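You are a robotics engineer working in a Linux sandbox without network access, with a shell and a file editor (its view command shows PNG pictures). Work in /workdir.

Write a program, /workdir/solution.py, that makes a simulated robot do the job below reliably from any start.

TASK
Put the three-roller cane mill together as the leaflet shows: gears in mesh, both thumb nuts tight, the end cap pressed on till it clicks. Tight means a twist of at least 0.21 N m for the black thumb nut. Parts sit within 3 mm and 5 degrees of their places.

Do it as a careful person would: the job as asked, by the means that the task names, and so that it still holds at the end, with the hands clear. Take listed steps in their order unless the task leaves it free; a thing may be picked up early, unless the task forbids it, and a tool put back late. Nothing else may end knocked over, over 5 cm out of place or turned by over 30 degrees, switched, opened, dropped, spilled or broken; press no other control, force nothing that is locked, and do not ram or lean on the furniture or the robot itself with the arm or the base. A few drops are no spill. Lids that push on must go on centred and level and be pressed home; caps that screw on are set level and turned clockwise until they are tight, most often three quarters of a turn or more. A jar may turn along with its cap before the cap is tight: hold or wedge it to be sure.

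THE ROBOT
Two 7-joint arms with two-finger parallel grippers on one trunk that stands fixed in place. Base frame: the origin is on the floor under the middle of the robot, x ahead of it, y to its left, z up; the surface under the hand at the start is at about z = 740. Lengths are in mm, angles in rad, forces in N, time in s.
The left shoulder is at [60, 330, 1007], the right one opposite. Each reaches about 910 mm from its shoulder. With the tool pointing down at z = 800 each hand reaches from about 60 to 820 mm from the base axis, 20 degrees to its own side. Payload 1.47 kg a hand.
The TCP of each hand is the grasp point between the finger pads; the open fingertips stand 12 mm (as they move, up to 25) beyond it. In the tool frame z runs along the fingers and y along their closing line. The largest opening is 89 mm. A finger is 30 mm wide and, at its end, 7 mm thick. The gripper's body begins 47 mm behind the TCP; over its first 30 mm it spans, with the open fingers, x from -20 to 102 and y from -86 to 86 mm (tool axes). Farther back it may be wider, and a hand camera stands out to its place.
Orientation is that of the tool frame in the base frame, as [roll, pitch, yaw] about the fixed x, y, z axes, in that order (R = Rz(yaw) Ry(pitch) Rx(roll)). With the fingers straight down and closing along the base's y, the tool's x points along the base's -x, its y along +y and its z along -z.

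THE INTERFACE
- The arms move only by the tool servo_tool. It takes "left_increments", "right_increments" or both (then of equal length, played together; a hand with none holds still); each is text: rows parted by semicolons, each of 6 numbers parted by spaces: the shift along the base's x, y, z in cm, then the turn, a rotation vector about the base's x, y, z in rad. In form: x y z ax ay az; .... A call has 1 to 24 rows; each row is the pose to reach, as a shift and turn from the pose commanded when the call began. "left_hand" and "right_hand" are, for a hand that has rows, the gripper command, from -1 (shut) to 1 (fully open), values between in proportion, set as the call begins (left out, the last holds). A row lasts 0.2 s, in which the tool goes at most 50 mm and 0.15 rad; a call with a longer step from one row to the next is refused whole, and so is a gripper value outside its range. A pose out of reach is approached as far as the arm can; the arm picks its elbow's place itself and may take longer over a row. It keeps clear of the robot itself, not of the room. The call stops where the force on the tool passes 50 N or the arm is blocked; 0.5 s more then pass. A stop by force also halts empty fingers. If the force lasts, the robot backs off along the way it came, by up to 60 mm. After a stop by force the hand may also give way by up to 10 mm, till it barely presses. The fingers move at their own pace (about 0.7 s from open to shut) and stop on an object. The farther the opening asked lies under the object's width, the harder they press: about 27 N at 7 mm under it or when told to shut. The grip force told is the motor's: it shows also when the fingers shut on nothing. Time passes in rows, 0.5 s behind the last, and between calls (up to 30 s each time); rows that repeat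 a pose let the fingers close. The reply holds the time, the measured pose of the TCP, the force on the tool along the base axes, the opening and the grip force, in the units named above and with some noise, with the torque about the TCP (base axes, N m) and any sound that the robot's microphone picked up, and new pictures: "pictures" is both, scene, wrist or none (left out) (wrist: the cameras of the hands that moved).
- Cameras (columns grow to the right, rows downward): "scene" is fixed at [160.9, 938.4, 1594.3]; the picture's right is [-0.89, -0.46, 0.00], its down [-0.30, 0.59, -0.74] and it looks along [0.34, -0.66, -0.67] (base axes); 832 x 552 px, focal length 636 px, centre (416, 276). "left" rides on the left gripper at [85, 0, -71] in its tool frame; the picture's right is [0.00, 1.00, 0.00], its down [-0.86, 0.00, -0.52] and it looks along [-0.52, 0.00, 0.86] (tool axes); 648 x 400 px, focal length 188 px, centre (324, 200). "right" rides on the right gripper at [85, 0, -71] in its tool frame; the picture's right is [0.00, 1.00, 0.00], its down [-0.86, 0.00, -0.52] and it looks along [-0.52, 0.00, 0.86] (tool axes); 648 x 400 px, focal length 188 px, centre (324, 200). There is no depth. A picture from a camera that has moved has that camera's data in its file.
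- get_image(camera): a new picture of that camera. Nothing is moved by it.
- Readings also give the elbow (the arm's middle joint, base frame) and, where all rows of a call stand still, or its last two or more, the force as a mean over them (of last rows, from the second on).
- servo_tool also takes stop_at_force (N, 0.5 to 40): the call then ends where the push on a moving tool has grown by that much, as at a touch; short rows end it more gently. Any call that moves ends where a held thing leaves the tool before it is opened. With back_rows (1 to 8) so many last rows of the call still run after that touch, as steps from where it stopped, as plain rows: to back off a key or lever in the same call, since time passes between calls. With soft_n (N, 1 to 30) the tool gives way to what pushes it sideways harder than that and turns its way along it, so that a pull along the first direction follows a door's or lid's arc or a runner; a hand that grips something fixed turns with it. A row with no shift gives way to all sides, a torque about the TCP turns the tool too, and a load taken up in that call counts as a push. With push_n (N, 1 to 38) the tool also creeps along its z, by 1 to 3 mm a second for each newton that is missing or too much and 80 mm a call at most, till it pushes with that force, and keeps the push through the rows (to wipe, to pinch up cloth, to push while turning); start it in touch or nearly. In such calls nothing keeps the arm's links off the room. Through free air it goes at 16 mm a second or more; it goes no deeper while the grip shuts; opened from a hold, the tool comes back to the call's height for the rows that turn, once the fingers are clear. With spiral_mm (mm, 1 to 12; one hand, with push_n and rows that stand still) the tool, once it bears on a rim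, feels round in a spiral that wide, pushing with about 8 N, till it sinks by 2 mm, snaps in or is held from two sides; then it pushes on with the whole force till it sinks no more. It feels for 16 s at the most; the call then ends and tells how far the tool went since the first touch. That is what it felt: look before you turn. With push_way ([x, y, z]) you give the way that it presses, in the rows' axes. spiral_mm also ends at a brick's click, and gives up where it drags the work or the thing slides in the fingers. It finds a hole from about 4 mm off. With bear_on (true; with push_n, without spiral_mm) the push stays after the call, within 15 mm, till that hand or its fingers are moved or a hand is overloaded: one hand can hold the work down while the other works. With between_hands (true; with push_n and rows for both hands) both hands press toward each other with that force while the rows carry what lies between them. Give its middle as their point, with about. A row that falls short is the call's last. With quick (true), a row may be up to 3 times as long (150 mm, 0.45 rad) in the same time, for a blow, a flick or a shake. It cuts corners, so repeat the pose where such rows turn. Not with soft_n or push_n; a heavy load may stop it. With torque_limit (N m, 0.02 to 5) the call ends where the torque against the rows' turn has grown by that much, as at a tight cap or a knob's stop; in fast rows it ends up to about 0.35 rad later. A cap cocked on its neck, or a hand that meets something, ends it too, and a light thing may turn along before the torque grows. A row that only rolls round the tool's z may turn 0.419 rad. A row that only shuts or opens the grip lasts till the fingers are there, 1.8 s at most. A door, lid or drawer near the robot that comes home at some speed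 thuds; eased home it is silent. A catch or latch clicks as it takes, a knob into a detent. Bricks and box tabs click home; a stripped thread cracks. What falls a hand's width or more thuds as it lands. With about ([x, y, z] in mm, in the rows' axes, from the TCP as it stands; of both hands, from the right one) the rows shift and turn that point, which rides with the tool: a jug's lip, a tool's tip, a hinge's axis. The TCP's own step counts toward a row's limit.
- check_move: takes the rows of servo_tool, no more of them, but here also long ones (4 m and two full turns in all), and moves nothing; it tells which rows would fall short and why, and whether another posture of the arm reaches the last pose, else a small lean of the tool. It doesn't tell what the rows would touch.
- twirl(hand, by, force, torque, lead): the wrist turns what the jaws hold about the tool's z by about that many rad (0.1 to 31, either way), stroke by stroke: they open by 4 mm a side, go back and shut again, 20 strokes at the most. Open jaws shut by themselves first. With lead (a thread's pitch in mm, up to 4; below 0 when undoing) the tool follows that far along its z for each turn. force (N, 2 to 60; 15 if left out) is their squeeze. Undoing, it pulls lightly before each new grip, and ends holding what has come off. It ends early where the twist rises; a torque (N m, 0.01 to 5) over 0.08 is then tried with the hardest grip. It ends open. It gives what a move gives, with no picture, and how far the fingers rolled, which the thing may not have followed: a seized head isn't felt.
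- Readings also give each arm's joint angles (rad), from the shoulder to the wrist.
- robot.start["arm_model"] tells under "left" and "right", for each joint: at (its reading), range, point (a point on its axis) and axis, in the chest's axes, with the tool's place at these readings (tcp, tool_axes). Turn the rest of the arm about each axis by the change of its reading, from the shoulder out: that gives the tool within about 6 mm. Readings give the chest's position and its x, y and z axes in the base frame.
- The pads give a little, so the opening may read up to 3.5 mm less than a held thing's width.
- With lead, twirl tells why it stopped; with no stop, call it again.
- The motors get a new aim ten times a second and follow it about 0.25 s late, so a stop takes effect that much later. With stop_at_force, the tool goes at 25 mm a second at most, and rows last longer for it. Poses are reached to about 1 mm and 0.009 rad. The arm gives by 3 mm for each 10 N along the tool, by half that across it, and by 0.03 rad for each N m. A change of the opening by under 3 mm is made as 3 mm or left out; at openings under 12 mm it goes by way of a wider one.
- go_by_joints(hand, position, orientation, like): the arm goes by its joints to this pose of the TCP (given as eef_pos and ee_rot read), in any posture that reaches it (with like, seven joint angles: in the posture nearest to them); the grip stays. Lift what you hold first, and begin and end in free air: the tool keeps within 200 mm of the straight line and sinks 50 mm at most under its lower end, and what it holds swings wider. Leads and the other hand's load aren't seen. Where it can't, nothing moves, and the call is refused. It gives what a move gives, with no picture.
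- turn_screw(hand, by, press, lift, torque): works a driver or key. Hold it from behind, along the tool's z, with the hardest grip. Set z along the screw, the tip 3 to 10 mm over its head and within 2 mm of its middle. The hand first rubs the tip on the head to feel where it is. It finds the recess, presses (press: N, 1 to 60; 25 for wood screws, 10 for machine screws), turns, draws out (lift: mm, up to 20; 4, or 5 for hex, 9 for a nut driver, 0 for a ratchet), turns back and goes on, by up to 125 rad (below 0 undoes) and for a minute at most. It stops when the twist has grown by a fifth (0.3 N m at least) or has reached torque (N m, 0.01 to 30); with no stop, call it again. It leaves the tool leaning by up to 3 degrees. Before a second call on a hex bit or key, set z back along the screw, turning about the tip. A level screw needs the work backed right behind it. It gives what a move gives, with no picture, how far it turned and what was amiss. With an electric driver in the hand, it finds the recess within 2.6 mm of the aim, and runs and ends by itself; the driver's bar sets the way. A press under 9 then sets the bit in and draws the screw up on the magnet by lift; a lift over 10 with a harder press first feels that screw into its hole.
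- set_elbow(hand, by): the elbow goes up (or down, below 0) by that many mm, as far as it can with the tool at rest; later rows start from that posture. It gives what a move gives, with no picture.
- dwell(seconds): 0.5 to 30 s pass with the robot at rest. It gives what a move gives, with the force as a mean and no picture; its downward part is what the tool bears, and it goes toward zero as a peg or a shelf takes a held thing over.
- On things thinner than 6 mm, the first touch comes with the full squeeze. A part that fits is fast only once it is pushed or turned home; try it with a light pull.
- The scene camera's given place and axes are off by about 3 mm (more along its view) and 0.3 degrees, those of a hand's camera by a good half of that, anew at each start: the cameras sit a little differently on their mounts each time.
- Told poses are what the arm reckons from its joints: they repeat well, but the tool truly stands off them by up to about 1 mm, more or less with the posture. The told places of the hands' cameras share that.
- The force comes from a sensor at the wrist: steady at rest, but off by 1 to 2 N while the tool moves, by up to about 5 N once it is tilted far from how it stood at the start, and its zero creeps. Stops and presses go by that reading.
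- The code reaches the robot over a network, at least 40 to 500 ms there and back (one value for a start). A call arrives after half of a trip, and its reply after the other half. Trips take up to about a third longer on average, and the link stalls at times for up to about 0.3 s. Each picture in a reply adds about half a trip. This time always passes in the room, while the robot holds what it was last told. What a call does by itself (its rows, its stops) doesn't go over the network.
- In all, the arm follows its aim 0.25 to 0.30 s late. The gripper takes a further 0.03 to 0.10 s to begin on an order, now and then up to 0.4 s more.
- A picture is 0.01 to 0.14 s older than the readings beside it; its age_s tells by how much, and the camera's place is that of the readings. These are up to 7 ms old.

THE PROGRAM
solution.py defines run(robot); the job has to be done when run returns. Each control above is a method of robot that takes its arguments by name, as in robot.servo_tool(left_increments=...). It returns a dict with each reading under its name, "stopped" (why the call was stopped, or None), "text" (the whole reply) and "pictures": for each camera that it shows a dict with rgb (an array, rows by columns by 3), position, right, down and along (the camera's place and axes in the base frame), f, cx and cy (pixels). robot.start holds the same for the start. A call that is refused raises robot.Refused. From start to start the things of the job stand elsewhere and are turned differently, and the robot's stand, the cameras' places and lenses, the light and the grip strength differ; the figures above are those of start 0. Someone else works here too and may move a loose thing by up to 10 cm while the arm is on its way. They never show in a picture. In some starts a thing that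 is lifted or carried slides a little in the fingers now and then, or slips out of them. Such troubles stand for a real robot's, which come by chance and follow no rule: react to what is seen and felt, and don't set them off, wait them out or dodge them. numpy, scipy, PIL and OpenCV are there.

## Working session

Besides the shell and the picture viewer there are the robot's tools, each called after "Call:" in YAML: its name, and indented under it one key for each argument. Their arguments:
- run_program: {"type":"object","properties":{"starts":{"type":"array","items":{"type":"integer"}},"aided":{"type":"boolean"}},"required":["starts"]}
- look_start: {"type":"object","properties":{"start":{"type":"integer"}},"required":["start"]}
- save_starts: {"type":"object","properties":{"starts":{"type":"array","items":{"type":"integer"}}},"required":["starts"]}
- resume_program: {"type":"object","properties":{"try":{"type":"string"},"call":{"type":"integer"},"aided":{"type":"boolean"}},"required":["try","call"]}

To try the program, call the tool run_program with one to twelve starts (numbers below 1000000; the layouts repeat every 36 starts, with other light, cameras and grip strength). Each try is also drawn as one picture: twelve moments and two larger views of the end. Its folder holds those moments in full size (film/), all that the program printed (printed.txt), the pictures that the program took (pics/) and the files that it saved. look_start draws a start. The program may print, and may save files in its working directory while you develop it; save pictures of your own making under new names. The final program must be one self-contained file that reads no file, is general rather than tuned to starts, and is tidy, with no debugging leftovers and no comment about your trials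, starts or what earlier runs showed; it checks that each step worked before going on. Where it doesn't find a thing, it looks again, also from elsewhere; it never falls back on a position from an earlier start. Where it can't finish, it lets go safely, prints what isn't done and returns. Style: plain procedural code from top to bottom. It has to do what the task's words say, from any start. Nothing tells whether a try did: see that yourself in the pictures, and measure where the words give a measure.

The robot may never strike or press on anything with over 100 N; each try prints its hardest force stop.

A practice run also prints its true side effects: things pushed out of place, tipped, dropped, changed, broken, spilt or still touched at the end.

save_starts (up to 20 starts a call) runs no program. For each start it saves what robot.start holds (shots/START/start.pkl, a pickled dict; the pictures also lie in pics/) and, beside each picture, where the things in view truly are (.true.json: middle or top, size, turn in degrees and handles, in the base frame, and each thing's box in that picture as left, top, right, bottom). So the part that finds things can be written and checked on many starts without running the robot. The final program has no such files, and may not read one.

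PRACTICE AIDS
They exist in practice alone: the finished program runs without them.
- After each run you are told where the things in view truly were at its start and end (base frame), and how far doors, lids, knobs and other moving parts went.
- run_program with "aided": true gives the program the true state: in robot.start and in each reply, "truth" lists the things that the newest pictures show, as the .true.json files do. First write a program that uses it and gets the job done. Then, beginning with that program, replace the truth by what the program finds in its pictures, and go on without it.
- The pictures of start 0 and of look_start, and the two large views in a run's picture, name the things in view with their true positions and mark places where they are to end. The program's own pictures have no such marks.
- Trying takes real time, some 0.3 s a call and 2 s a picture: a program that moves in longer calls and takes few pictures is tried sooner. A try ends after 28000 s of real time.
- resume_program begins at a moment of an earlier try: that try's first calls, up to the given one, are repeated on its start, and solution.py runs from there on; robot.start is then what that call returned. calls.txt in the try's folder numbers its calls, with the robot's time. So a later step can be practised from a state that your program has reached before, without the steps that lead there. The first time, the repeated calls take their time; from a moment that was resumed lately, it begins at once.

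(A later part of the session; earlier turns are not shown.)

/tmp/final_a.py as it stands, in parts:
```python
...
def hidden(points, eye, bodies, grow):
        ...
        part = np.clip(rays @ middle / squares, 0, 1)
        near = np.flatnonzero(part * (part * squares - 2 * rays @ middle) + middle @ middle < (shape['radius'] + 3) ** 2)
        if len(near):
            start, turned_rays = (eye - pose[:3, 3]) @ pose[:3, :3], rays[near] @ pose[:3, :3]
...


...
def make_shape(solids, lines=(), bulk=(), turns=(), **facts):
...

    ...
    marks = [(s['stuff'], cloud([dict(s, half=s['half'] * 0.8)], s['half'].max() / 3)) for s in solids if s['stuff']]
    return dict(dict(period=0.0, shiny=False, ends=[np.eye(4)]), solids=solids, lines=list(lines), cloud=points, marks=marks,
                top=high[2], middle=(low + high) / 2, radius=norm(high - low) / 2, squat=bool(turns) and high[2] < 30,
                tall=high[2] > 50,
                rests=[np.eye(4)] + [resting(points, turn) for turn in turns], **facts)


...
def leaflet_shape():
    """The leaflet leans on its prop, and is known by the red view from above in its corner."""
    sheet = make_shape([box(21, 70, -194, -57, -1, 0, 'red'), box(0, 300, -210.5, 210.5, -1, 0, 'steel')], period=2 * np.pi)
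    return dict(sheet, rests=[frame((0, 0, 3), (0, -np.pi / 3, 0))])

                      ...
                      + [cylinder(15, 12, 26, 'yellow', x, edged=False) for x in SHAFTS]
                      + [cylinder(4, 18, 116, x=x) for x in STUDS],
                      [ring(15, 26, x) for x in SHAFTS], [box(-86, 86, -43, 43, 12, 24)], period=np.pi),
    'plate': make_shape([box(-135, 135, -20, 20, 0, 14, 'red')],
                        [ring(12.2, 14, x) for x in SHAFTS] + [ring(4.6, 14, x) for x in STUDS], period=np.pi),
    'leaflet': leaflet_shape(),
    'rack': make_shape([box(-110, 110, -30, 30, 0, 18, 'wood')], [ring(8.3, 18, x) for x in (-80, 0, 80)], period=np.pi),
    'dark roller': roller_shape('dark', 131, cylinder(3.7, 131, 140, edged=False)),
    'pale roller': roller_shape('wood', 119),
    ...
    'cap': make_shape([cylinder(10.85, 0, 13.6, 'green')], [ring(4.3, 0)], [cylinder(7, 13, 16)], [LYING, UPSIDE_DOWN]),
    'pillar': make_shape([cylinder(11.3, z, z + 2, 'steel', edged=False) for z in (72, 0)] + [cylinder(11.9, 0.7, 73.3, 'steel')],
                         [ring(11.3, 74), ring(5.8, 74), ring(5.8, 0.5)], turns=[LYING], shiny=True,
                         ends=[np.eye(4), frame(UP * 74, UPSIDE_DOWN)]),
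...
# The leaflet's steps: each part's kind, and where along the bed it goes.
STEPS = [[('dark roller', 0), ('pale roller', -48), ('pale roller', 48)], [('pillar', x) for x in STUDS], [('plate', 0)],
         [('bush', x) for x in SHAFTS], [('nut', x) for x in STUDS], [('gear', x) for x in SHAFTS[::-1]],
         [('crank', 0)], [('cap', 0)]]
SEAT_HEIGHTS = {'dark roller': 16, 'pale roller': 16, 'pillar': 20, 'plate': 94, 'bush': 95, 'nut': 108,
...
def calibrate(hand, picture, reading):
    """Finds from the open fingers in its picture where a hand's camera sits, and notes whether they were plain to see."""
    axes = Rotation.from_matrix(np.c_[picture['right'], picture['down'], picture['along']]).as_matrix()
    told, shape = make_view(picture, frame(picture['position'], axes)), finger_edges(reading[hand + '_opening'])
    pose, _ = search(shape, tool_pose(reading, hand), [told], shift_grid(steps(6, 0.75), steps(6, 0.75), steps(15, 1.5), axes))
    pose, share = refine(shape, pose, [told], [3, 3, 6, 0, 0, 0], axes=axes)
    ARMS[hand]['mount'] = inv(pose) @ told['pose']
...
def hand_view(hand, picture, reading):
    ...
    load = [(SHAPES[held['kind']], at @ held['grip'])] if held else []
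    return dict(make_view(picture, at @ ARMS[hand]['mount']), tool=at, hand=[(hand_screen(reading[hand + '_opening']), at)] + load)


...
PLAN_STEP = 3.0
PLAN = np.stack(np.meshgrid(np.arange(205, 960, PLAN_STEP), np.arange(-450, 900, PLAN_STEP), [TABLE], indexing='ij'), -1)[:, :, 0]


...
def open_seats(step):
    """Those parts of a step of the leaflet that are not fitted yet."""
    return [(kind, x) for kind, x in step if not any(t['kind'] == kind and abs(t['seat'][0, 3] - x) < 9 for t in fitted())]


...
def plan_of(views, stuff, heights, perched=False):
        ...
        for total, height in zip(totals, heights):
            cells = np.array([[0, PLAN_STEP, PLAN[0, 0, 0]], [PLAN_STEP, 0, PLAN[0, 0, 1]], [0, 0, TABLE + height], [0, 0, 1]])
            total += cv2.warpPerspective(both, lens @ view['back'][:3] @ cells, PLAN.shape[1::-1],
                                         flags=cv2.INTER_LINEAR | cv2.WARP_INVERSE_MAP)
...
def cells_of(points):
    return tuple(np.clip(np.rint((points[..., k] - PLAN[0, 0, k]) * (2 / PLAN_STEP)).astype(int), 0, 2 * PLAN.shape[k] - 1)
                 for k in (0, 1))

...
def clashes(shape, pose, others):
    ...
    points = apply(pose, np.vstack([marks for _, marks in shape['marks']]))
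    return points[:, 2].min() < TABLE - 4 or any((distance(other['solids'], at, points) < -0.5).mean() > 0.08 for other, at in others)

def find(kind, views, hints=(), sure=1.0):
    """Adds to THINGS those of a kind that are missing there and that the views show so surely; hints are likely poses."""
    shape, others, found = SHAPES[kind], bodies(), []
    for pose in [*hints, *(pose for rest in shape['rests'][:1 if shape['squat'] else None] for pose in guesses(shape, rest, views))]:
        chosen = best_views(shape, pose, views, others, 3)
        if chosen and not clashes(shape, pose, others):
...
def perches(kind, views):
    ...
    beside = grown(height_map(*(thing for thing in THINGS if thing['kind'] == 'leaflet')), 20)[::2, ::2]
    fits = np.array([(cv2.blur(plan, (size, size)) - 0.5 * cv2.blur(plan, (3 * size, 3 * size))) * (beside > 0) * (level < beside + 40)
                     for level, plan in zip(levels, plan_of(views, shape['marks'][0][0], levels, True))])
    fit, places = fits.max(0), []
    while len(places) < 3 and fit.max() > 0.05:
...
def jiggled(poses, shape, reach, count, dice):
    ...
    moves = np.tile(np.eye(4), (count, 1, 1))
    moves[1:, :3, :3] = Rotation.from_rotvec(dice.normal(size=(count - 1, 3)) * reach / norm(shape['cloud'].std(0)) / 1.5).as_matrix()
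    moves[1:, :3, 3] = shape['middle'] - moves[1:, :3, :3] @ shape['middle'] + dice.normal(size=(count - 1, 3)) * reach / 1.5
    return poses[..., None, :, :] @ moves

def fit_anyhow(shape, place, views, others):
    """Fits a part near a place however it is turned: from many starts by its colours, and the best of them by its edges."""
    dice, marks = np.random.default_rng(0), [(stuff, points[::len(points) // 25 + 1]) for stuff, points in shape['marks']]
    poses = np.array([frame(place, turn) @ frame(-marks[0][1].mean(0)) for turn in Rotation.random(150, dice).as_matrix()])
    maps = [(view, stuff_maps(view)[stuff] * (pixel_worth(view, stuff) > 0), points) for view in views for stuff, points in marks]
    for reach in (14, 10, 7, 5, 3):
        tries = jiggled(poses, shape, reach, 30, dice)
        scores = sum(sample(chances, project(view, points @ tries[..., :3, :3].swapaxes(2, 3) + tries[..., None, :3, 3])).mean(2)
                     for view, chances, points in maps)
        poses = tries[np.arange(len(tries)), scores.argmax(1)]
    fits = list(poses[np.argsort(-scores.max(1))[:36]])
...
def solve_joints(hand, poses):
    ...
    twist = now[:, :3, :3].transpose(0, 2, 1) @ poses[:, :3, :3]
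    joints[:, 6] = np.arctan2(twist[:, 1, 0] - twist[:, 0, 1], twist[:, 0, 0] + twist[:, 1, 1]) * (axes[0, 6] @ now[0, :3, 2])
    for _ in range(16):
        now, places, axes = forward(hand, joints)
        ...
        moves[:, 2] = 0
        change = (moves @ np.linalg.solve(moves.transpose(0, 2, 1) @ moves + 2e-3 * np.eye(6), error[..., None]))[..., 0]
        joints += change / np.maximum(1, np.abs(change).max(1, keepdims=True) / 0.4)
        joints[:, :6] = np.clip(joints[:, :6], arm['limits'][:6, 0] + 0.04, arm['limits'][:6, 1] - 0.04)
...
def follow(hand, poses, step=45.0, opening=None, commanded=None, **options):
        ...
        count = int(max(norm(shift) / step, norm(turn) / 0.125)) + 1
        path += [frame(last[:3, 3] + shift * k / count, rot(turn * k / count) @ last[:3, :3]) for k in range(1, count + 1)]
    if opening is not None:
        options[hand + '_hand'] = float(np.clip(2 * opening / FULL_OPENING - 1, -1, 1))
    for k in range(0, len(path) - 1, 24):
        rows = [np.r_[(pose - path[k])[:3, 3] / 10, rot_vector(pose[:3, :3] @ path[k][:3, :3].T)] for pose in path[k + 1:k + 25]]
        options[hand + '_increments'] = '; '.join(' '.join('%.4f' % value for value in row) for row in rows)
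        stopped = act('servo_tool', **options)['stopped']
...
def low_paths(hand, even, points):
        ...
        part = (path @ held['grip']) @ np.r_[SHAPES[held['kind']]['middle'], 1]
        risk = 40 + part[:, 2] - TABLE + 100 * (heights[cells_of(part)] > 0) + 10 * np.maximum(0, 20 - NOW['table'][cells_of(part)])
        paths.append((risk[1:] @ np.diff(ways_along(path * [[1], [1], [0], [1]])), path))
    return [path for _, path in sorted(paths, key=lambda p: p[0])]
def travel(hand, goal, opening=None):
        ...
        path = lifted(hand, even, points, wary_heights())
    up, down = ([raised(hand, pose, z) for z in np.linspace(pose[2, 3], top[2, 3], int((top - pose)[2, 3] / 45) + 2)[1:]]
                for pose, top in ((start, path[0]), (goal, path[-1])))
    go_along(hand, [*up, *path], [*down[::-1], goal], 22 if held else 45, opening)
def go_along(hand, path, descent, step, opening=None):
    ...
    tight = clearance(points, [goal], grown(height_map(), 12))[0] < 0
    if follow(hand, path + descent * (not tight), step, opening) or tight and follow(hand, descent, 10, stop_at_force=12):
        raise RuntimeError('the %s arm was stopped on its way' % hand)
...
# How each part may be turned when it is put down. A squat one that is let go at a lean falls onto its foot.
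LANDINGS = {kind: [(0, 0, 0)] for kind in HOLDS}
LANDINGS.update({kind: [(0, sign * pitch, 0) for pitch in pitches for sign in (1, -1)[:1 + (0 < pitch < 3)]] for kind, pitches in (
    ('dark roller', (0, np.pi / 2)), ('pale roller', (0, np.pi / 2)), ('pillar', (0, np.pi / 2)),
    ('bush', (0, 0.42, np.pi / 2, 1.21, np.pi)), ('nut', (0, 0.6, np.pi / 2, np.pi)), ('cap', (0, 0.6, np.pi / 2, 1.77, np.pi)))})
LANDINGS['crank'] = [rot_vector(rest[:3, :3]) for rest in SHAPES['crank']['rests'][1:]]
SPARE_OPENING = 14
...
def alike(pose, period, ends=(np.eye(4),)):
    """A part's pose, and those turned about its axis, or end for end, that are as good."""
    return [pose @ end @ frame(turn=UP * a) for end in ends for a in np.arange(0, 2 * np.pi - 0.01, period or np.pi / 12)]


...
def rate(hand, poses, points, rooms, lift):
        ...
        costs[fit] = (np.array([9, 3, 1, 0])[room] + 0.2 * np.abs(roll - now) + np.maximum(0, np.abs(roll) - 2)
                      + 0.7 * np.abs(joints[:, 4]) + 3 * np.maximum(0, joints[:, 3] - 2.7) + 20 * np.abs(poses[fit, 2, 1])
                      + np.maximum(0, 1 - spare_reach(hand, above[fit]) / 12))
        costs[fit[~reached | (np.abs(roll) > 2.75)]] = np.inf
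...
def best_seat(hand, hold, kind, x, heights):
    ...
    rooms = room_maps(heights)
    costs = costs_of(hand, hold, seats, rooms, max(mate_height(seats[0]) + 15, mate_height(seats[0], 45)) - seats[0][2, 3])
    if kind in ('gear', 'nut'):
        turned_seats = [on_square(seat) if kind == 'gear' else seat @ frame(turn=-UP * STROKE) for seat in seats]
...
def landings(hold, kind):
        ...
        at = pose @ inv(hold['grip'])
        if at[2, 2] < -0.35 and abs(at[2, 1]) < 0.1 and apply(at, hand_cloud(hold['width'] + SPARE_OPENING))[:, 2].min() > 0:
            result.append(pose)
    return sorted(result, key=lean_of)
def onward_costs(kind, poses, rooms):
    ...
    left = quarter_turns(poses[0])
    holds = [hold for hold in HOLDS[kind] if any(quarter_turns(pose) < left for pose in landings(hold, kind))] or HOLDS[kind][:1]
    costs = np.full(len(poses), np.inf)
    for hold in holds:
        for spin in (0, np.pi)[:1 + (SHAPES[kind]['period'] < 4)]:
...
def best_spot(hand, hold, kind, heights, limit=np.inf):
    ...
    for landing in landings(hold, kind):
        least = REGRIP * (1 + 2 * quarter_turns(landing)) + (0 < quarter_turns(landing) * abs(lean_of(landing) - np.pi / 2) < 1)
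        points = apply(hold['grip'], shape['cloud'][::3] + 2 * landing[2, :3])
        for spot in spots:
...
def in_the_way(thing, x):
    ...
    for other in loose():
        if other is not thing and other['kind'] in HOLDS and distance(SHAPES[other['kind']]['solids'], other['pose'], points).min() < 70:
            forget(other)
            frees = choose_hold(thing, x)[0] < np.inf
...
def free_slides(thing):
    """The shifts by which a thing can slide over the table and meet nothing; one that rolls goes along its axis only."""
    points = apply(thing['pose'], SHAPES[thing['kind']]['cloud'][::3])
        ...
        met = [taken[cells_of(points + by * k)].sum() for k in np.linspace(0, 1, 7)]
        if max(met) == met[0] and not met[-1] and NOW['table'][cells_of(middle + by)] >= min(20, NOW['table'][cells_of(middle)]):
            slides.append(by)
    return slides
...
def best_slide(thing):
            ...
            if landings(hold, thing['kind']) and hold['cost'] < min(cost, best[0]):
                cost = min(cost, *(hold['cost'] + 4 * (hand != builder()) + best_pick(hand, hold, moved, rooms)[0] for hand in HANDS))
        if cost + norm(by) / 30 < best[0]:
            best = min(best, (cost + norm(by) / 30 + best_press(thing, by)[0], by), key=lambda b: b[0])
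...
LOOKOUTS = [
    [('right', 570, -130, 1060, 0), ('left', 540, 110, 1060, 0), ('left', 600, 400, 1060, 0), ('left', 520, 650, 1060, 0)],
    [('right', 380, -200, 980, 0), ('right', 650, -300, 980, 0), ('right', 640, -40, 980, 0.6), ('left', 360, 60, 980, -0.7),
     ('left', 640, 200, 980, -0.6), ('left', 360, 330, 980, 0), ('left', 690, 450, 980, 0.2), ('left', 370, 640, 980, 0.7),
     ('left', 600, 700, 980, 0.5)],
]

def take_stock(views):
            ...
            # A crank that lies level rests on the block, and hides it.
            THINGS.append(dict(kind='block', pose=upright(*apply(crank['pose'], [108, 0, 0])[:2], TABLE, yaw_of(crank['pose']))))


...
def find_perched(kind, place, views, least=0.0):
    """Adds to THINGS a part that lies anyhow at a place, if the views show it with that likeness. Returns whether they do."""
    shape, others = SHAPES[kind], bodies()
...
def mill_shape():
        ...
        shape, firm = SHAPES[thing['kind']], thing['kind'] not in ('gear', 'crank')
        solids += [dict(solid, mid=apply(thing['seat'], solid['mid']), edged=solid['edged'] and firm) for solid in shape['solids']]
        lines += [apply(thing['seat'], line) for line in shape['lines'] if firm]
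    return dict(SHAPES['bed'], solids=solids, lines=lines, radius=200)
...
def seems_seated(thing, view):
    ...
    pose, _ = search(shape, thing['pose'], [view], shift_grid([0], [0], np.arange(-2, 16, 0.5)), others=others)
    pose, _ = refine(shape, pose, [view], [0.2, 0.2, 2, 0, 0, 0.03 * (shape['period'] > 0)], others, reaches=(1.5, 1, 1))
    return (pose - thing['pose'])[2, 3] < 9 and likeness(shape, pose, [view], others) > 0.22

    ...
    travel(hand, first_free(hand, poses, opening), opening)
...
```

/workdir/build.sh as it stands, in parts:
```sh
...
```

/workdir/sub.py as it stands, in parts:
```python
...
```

```bash
cd /workdir; cp -r src /tmp/src_034; cat > t.py <<'E'
from sub import *
S=[
('10',"""        near = np.flatnonzero(part * (part * squares - 2 * rays @ middle) + middle @ middle < (shape['radius'] + 3) ** 2)
""","""        passing = part * (part * squares - 2 * rays @ middle) + middle @ middle
        near = np.flatnonzero(passing < (shape['radius'] + 3) ** 2)
"""),
('15',"""solids=solids, lines=list(lines), cloud=points, marks=marks,
                top=high[2], middle=(low + high) / 2, radius=norm(high - low) / 2, squat=bool(turns) and high[2] < 30,
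                tall=high[2] > 50,
""","""solids=solids, lines=list(lines), cloud=points,
                marks=marks, top=high[2], middle=(low + high) / 2, radius=norm(high - low) / 2,
                squat=bool(turns) and high[2] < 30, tall=high[2] > 50,
"""),
('15',"-1, 0, 'steel')], period=2 * np.pi)","-1, 0, 'steel')],\n                       period=2 * np.pi)"),
('15',"for x in (-80, 0, 80)], period=np.pi),","for x in (-80, 0, 80)],\n                       period=np.pi),"),
('15',"for z in (72, 0)] + [cylinder(11.9","for z in (72, 0)]\n                         + [cylinder(11.9"),
('15',"""for x in STUDS], [('plate', 0)],
         [('bush', x) for x in SHAFTS], [('nut', x) for x in STUDS], [('gear', x) for x in SHAFTS[::-1]],
         [('crank', 0)],""","""for x in STUDS],
         [('plate', 0)], [('bush', x) for x in SHAFTS], [('nut', x) for x in STUDS],
         [('gear', x) for x in SHAFTS[::-1]], [('crank', 0)],"""),
('30',"where a hand's camera sits, and notes whether they were plain to see.","where a hand's camera sits, and notes if they were plain to see."),
('30',"""    pose, _ = search(shape, tool_pose(reading, hand), [told], shift_grid(steps(6, 0.75), steps(6, 0.75), steps(15, 1.5), axes))
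""","""    shifts = shift_grid(steps(6, 0.75), steps(6, 0.75), steps(15, 1.5), axes)
    pose, _ = search(shape, tool_pose(reading, hand), [told], shifts)
"""),
('30',"""    return dict(make_view(picture, at @ ARMS[hand]['mount']), tool=at, hand=[(hand_screen(reading[hand + '_opening']), at)] + load)
""","""    screen = [(hand_screen(reading[hand + '_opening']), at)]
    return dict(make_view(picture, at @ ARMS[hand]['mount']), tool=at, hand=screen + load)
"""),
('40',"np.arange(-450, 900, PLAN_STEP), [TABLE], indexing","np.arange(-450, 900, PLAN_STEP), [TABLE],\n                            indexing"),
('40',"for kind, x in step if not any(","for kind, x in step\n            if not any("),
('40',"[PLAN_STEP, 0, PLAN[0, 0, 1]], [0, 0, TABLE","[PLAN_STEP, 0, PLAN[0, 0, 1]],\n                              [0, 0, TABLE"),
('40',""".astype(int), 0, 2 * PLAN.shape[k] - 1)
                 for k in (0, 1))""",""".astype(int),
                         0, 2 * PLAN.shape[k] - 1) for k in (0, 1))"""),
('40',"    return points[:, 2].min() < TABLE - 4 or any((distance(other['solids'], at, points) < -0.5).mean() > 0.08 for other, at in others)",
"    return (points[:, 2].min() < TABLE - 4\n            or any((distance(other['solids'], at, points) < -0.5).mean() > 0.08 for other, at in others))"),
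('40',"those of a kind that are missing there and that the views show so surely; hints are likely poses.","the missing ones of a kind that the views show so surely; hints are likely poses."),
('40',"""    for pose in [*hints, *(pose for rest in shape['rests'][:1 if shape['squat'] else None] for pose in guesses(shape, rest, views))]:
""","""    rests = shape['rests'][:1] if shape['squat'] else shape['rests']
    for pose in [*hints, *(pose for rest in rests for pose in guesses(shape, rest, views))]:
"""),
('40',"""    fits = np.array([(cv2.blur(plan, (size, size)) - 0.5 * cv2.blur(plan, (3 * size, 3 * size))) * (beside > 0) * (level < beside + 40)
                     for level, plan in zip(levels, plan_of(views, shape['marks'][0][0], levels, True))])
""","""    fits = np.array([cv2.blur(plan, (size, size)) - 0.5 * cv2.blur(plan, (3 * size, 3 * size))
                     for plan in plan_of(views, shape['marks'][0][0], levels, True)])
    fits *= (beside > 0) & (levels[:, None, None] < beside + 40)
"""),
('40',"""    moves[1:, :3, :3] = Rotation.from_rotvec(dice.normal(size=(count - 1, 3)) * reach / norm(shape['cloud'].std(0)) / 1.5).as_matrix()
    moves[1:, :3, 3] = shape['middle'] - moves[1:, :3, :3] @ shape['middle'] + dice.normal(size=(count - 1, 3)) * reach / 1.5
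""","""    turns, shifts = dice.normal(size=(2, count - 1, 3)) * reach / 1.5
    moves[1:, :3, :3] = Rotation.from_rotvec(turns / norm(shape['cloud'].std(0))).as_matrix()
    moves[1:, :3, 3] = shape['middle'] - moves[1:, :3, :3] @ shape['middle'] + shifts
"""),
('40','''however it is turned: from many starts by its colours, and the best of them by its edges."""
    dice, marks = np.random.default_rng(0), [(stuff, points[::len(points) // 25 + 1]) for stuff, points in shape['marks']]
    poses = np.array([frame(place, turn) @ frame(-marks[0][1].mean(0)) for turn in Rotation.random(150, dice).as_matrix()])
    maps = [(view, stuff_maps(view)[stuff] * (pixel_worth(view, stuff) > 0), points) for view in views for stuff, points in marks]
''','''however it is turned: many poses by its colours, and the best of them by its edges."""
    dice = np.random.default_rng(0)
    marks = [(stuff, points[::len(points) // 25 + 1]) for stuff, points in shape['marks']]
    poses = np.array([frame(place, turn) @ frame(-marks[0][1].mean(0))
                      for turn in Rotation.random(150, dice).as_matrix()])
    maps = [(view, stuff_maps(view)[stuff] * (pixel_worth(view, stuff) > 0), points)
            for view in views for stuff, points in marks]
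'''),
('40',"""        scores = sum(sample(chances, project(view, points @ tries[..., :3, :3].swapaxes(2, 3) + tries[..., None, :3, 3])).mean(2)
                     for view, chances, points in maps)
""","""        turns, places = tries[..., :3, :3].swapaxes(2, 3), tries[..., None, :3, 3]
        scores = sum(sample(chances, project(view, points @ turns + places)).mean(2) for view, chances, points in maps)
"""),
('50',"""    joints[:, 6] = np.arctan2(twist[:, 1, 0] - twist[:, 0, 1], twist[:, 0, 0] + twist[:, 1, 1]) * (axes[0, 6] @ now[0, :3, 2])
""","""    roll = np.arctan2(twist[:, 1, 0] - twist[:, 0, 1], twist[:, 0, 0] + twist[:, 1, 1])
    joints[:, 6] = roll * (axes[0, 6] @ now[0, :3, 2])
"""),
('50',"""        change = (moves @ np.linalg.solve(moves.transpose(0, 2, 1) @ moves + 2e-3 * np.eye(6), error[..., None]))[..., 0]
""","""        damped = moves.transpose(0, 2, 1) @ moves + 2e-3 * np.eye(6)
        change = (moves @ np.linalg.solve(damped, error[..., None]))[..., 0]
"""),
('50',"@ last[:3, :3]) for k in range(1, count + 1)]","@ last[:3, :3])\n                 for k in range(1, count + 1)]"),
('50',"path[k][:3, :3].T)] for pose in path","path[k][:3, :3].T)]\n                for pose in path"),
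('50',"""        risk = 40 + part[:, 2] - TABLE + 100 * (heights[cells_of(part)] > 0) + 10 * np.maximum(0, 20 - NOW['table'][cells_of(part)])
""","""        under = cells_of(part)
        risk = 40 + part[:, 2] - TABLE + 100 * (heights[under] > 0) + 10 * np.maximum(0, 20 - NOW['table'][under])
"""),
('50',"([raised(hand, pose, z) for z in np.linspace","([raised(hand, pose, z)\n                 for z in np.linspace"),
('50',"    if follow(hand, path + descent * (not tight), step, opening) or tight and follow(hand, descent, 10, stop_at_force=12):",
"    if (follow(hand, path if tight else path + descent, step, opening)\n            or tight and follow(hand, descent, 10, stop_at_force=12)):"),
('60',"""LANDINGS = {kind: [(0, 0, 0)] for kind in HOLDS}
LANDINGS.update({kind: [(0, sign * pitch, 0) for pitch in pitches for sign in (1, -1)[:1 + (0 < pitch < 3)]] for kind, pitches in (
    ('dark roller', (0, np.pi / 2)), ('pale roller', (0, np.pi / 2)), ('pillar', (0, np.pi / 2)),
    ('bush', (0, 0.42, np.pi / 2, 1.21, np.pi)), ('nut', (0, 0.6, np.pi / 2, np.pi)), ('cap', (0, 0.6, np.pi / 2, 1.77, np.pi)))})
""","""PITCHES = {'dark roller': (0, np.pi / 2), 'pale roller': (0, np.pi / 2), 'pillar': (0, np.pi / 2), 'plate': (0,),
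           'gear': (0,), 'bush': (0, 0.42, np.pi / 2, 1.21, np.pi), 'nut': (0, 0.6, np.pi / 2, np.pi),
           'cap': (0, 0.6, np.pi / 2, 1.77, np.pi)}
LANDINGS = {kind: [(0, sign * pitch, 0) for pitch in pitches for sign in ((1, -1) if 0 < pitch < 3 else (1,))]
            for kind, pitches in PITCHES.items()}
"""),
('60',"frame(turn=UP * a) for end in ends for a in np.arange","frame(turn=UP * a)\n            for end in ends for a in np.arange"),
('60',""" - 2.7) + 20 * np.abs(poses[fit, 2, 1])
                      + np.maximum""",""" - 2.7)
                      + 20 * np.abs(poses[fit, 2, 1]) + np.maximum"""),
('60',"""    costs = costs_of(hand, hold, seats, rooms, max(mate_height(seats[0]) + 15, mate_height(seats[0], 45)) - seats[0][2, 3])
""","""    lift = max(mate_height(seats[0]) + 15, mate_height(seats[0], 45)) - seats[0][2, 3]
    costs = costs_of(hand, hold, seats, rooms, lift)
"""),
('60',"""        if at[2, 2] < -0.35 and abs(at[2, 1]) < 0.1 and apply(at, hand_cloud(hold['width'] + SPARE_OPENING))[:, 2].min() > 0:
""","""        if (at[2, 2] < -0.35 and abs(at[2, 1]) < 0.1
                and apply(at, hand_cloud(hold['width'] + SPARE_OPENING))[:, 2].min() > 0):
"""),
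('60',"""for pose in landings(hold, kind))] or HOLDS[kind][:1]
    costs = np.full(len(poses), np.inf)
    for hold in holds:""","""for pose in landings(hold, kind))]
    costs = np.full(len(poses), np.inf)
    for hold in holds or HOLDS[kind][:1]:"""),
('60',"""        least = REGRIP * (1 + 2 * quarter_turns(landing)) + (0 < quarter_turns(landing) * abs(lean_of(landing) - np.pi / 2) < 1)
""","""        aslant = 0 < quarter_turns(landing) * abs(lean_of(landing) - np.pi / 2) < 1
        least = REGRIP * (1 + 2 * quarter_turns(landing)) + aslant
"""),
('60',"""        if other is not thing and other['kind'] in HOLDS and distance(SHAPES[other['kind']]['solids'], other['pose'], points).min() < 70:
""","""        if (other is not thing and other['kind'] in HOLDS
                and distance(SHAPES[other['kind']]['solids'], other['pose'], points).min() < 70):
"""),
('60',"and meet nothing; one that rolls goes along its axis only.","and meet nothing; one that rolls goes along its axis."),
('60',"""        if max(met) == met[0] and not met[-1] and NOW['table'][cells_of(middle + by)] >= min(20, NOW['table'][cells_of(middle)]):
""","""        stays_on = NOW['table'][cells_of(middle + by)] >= min(20, NOW['table'][cells_of(middle)])
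        if max(met) == met[0] and not met[-1] and stays_on:
"""),
('60',"moved, rooms)[0] for hand in HANDS))","moved, rooms)[0]\n                                   for hand in HANDS))"),
('70',"""('left', 600, 400, 1060, 0), ('left', 520, 650, 1060, 0)],
    [('right', 380, -200, 980, 0), ('right', 650, -300, 980, 0), ('right', 640, -40, 980, 0.6), ('left', 360, 60, 980, -0.7),
     ('left', 640, 200, 980, -0.6), ('left', 360, 330, 980, 0), ('left', 690, 450, 980, 0.2), ('left', 370, 640, 980, 0.7),
     ('left', 600""","""('left', 600, 400, 1060, 0),
     ('left', 520, 650, 1060, 0)],
    [('right', 380, -200, 980, 0), ('right', 650, -300, 980, 0), ('right', 640, -40, 980, 0.6),
     ('left', 360, 60, 980, -0.7), ('left', 640, 200, 980, -0.6), ('left', 360, 330, 980, 0),
     ('left', 690, 450, 980, 0.2), ('left', 370, 640, 980, 0.7), ('left', 600"""),
('70',"""            THINGS.append(dict(kind='block', pose=upright(*apply(crank['pose'], [108, 0, 0])[:2], TABLE, yaw_of(crank['pose']))))
""","""            x, y, _ = apply(crank['pose'], [108, 0, 0])
            THINGS.append(dict(kind='block', pose=upright(x, y, TABLE, yaw_of(crank['pose']))))
"""),
('70',"if the views show it with that likeness. Returns whether they do.","if the views show that likeness. Returns whether they do."),
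('70',"and firm) for solid in shape['solids']]","and firm)\n                   for solid in shape['solids']]"),
('70',"""    pose, _ = refine(shape, pose, [view], [0.2, 0.2, 2, 0, 0, 0.03 * (shape['period'] > 0)], others, reaches=(1.5, 1, 1))
""","""    spread = [0.2, 0.2, 2, 0, 0, 0.03 * (shape['period'] > 0)]
    pose, _ = refine(shape, pose, [view], spread, others, reaches=(1.5, 1, 1))
"""),
('70',"""    poses = [frame(target + UP * height - turn @ ARMS[hand]['mount'][:3, 3], turn) for turn in [turn] * (turn is not None) + turns]
""","""    poses = [frame(target + UP * height - one @ ARMS[hand]['mount'][:3, 3], one)
             for one in (turns if turn is None else [turn, *turns])]
"""),
('80',"""        for via in (frame(start[:3, 3] + shift * [1, 1, 0.5], goal[:3, :3]), frame(start[:3, 3] + shift * [1, 1, 0], goal[:3, :3])):
            path = [frame(start[:3, 3] + (via - start)[:3, 3] * k, rot(turn * k) @ start[:3, :3]) for k in np.linspace(0, 1, 12)]
""","""        for sinking in (0.5, 0):
            via = frame(start[:3, 3] + shift * [1, 1, sinking], goal[:3, :3])
            path = [frame(start[:3, 3] + (via - start)[:3, 3] * k, rot(turn * k) @ start[:3, :3])
                    for k in np.linspace(0, 1, 12)]
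"""),
('80',"that seems to offer no hold. If that is so, a neighbour is moved or the thing slid out.","that seems to offer no hold. If so, a neighbour is moved or the thing slid out."),
('80',"After a mishap it looks everything over; it gives up when it gets no further.","After a mishap it looks all over; it gives up when it gets no further."),
]
for f,a,b in S: sub(f,a,b)
E
python t.py && ./build.sh final && awk 'length>120{print NR": "$0}' solution.py; python - <<'E'
import numpy as np
A={};B={}
exec(open('/tmp/final_a.py').read(),A); exec(open('/workdir/solution.py').read(),B)
assert set(A['LANDINGS'])==set(B['LANDINGS'])
for k in A['LANDINGS']: assert np.allclose(A['LANDINGS'][k],B['LANDINGS'][k]),k
assert A['LOOKOUTS']==B['LOOKOUTS'] and A['STEPS']==B['STEPS'] and (A['PLAN']==B['PLAN']).all()
print('same')
E
cat smoke.py | head -50
```

```text
2018 solution.py
same
# runs solution.py against a mock robot that moves exactly and shows the survey pictures of an earlier run
import os,sys,pickle,runpy,glob,numpy as np,cv2,shutil
os.environ['OMP_NUM_THREADS']='1'
from scipy.spatial.transform import Rotation as R
from vt import load
class Robot:
    class Refused(Exception): pass
    def __init__(s):
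        s.start=pickle.load(open('/workdir/shots/11/start.pkl','rb')); s.r={k:v for k,v in s.start.items() if k!='pictures'}|{'text':'','stopped':None}; s.n=0
        s.pics=[p for p in sorted(glob.glob('/workdir/runs/019_start11/pics/*.png'),key=lambda p:int(p.split('/')[-1].split('_')[0])) if '/000_' not in p and 'scene' not in p][:4]
    def servo_tool(s,**a):
        s.r=dict(s.r,stopped='touch' if 'stop_at_force' in a and a['stop_at_force']<5.5 else None)
        for h in ('left','right'):
            if h+'_increments' in a:
                row=np.array(a[h+'_increments'].split(';')[-1].split(),float)
                s.r[h+'_eef_pos']=list(np.array(s.r[h+'_eef_pos'])+10*row[:3]); s.r[h+'_ee_rot']=list((R.from_rotvec(row[3:])*R.from_euler('xyz',s.r[h+'_ee_rot'])).as_euler('xyz'))
            if h+'_hand' in a: s.r[h+'_opening']=(a[h+'_hand']+1)*44.4
        return s.r
    def get_image(s,camera):
        s.n+=1
        return {'pictures':{camera:load(s.pics[s.n-1]) if s.n<=4 else s.start['pictures'][camera]}}
    def go_by_joints(s,**a): return s.r
shutil.rmtree('/tmp/smoke',ignore_errors=True); os.makedirs('/tmp/smoke'); os.chdir('/tmp/smoke')
src=open('/workdir/solution.py').read().replace('PATIENCE = 16','PATIENCE = 2'); g={}
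exec(compile(src,'solution.py','exec'),g); g['run'](Robot())
```

```bash
cd /workdir; sed -i "s/except (RuntimeError, NOW\['robot'\].Refused)/except (RuntimeError, ValueError, NOW['robot'].Refused)/" src/80_job.py; ./py tperch.py 0 5 7 8 | cut -c1-90; cat > t.py <<'E'
from dev import *
import dev
V=runviews('029_start25'); keys=[k for k in V if k<=312][-13:]; THINGS[:]=V[min(k for k in V if k>312)]['facts']['things']; NOW['missed']=[]
for h in HANDS: ARMS[h]['held']=None
print(perches('pillar',[V[k] for k in keys]))
E
./py t.py; timeout 200 ./py tplan.py 2 | tail -8 | cut -c1-150; ./build.sh final; ./py smoke.py | cut -c1-100; cp solution.py /tmp/final_035.py
```

```text
027_start25 623 gear like 0.63 False off 0.9 tilt 0 0 19s | was  0.48 True
027_start3 219 bush like 0.69 False off 0.5 tilt 1 0 19s | was  0.58 False
027_start8 937 crank like 0.58 False off 3.0 tilt 18 17 21s | was  0.59 False
027_start13 104 pale roller like 0.59 False off 2.6 tilt 105 105 18s | was  0.59 False
[array([478., 375., 772.]), array([508., 333., 772.]), array([550., 363., 892.])]
2 <599.0 206.0 7 -92 l far 587 unseen [] CLEAR bush for dark roller (dark roller l 13) (bush l 10) (gear l 10) (gear r 11) crank l 7 (cap r 9) 44s
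2018 solution.py
Trying again: the dark roller is not where it was
Trying again: the mill does not look as it should
Not done: a dark roller is not fitted; a pale roller is not fitted; a pale roller is not fitted; a p
```

```bash
cd /workdir; cmp solution.py /tmp/final_035.py && echo same; uptime
```

```text
same
 02:25:53 up 16:02,  0 users,  load average: 0.00, 0.07, 0.23
```

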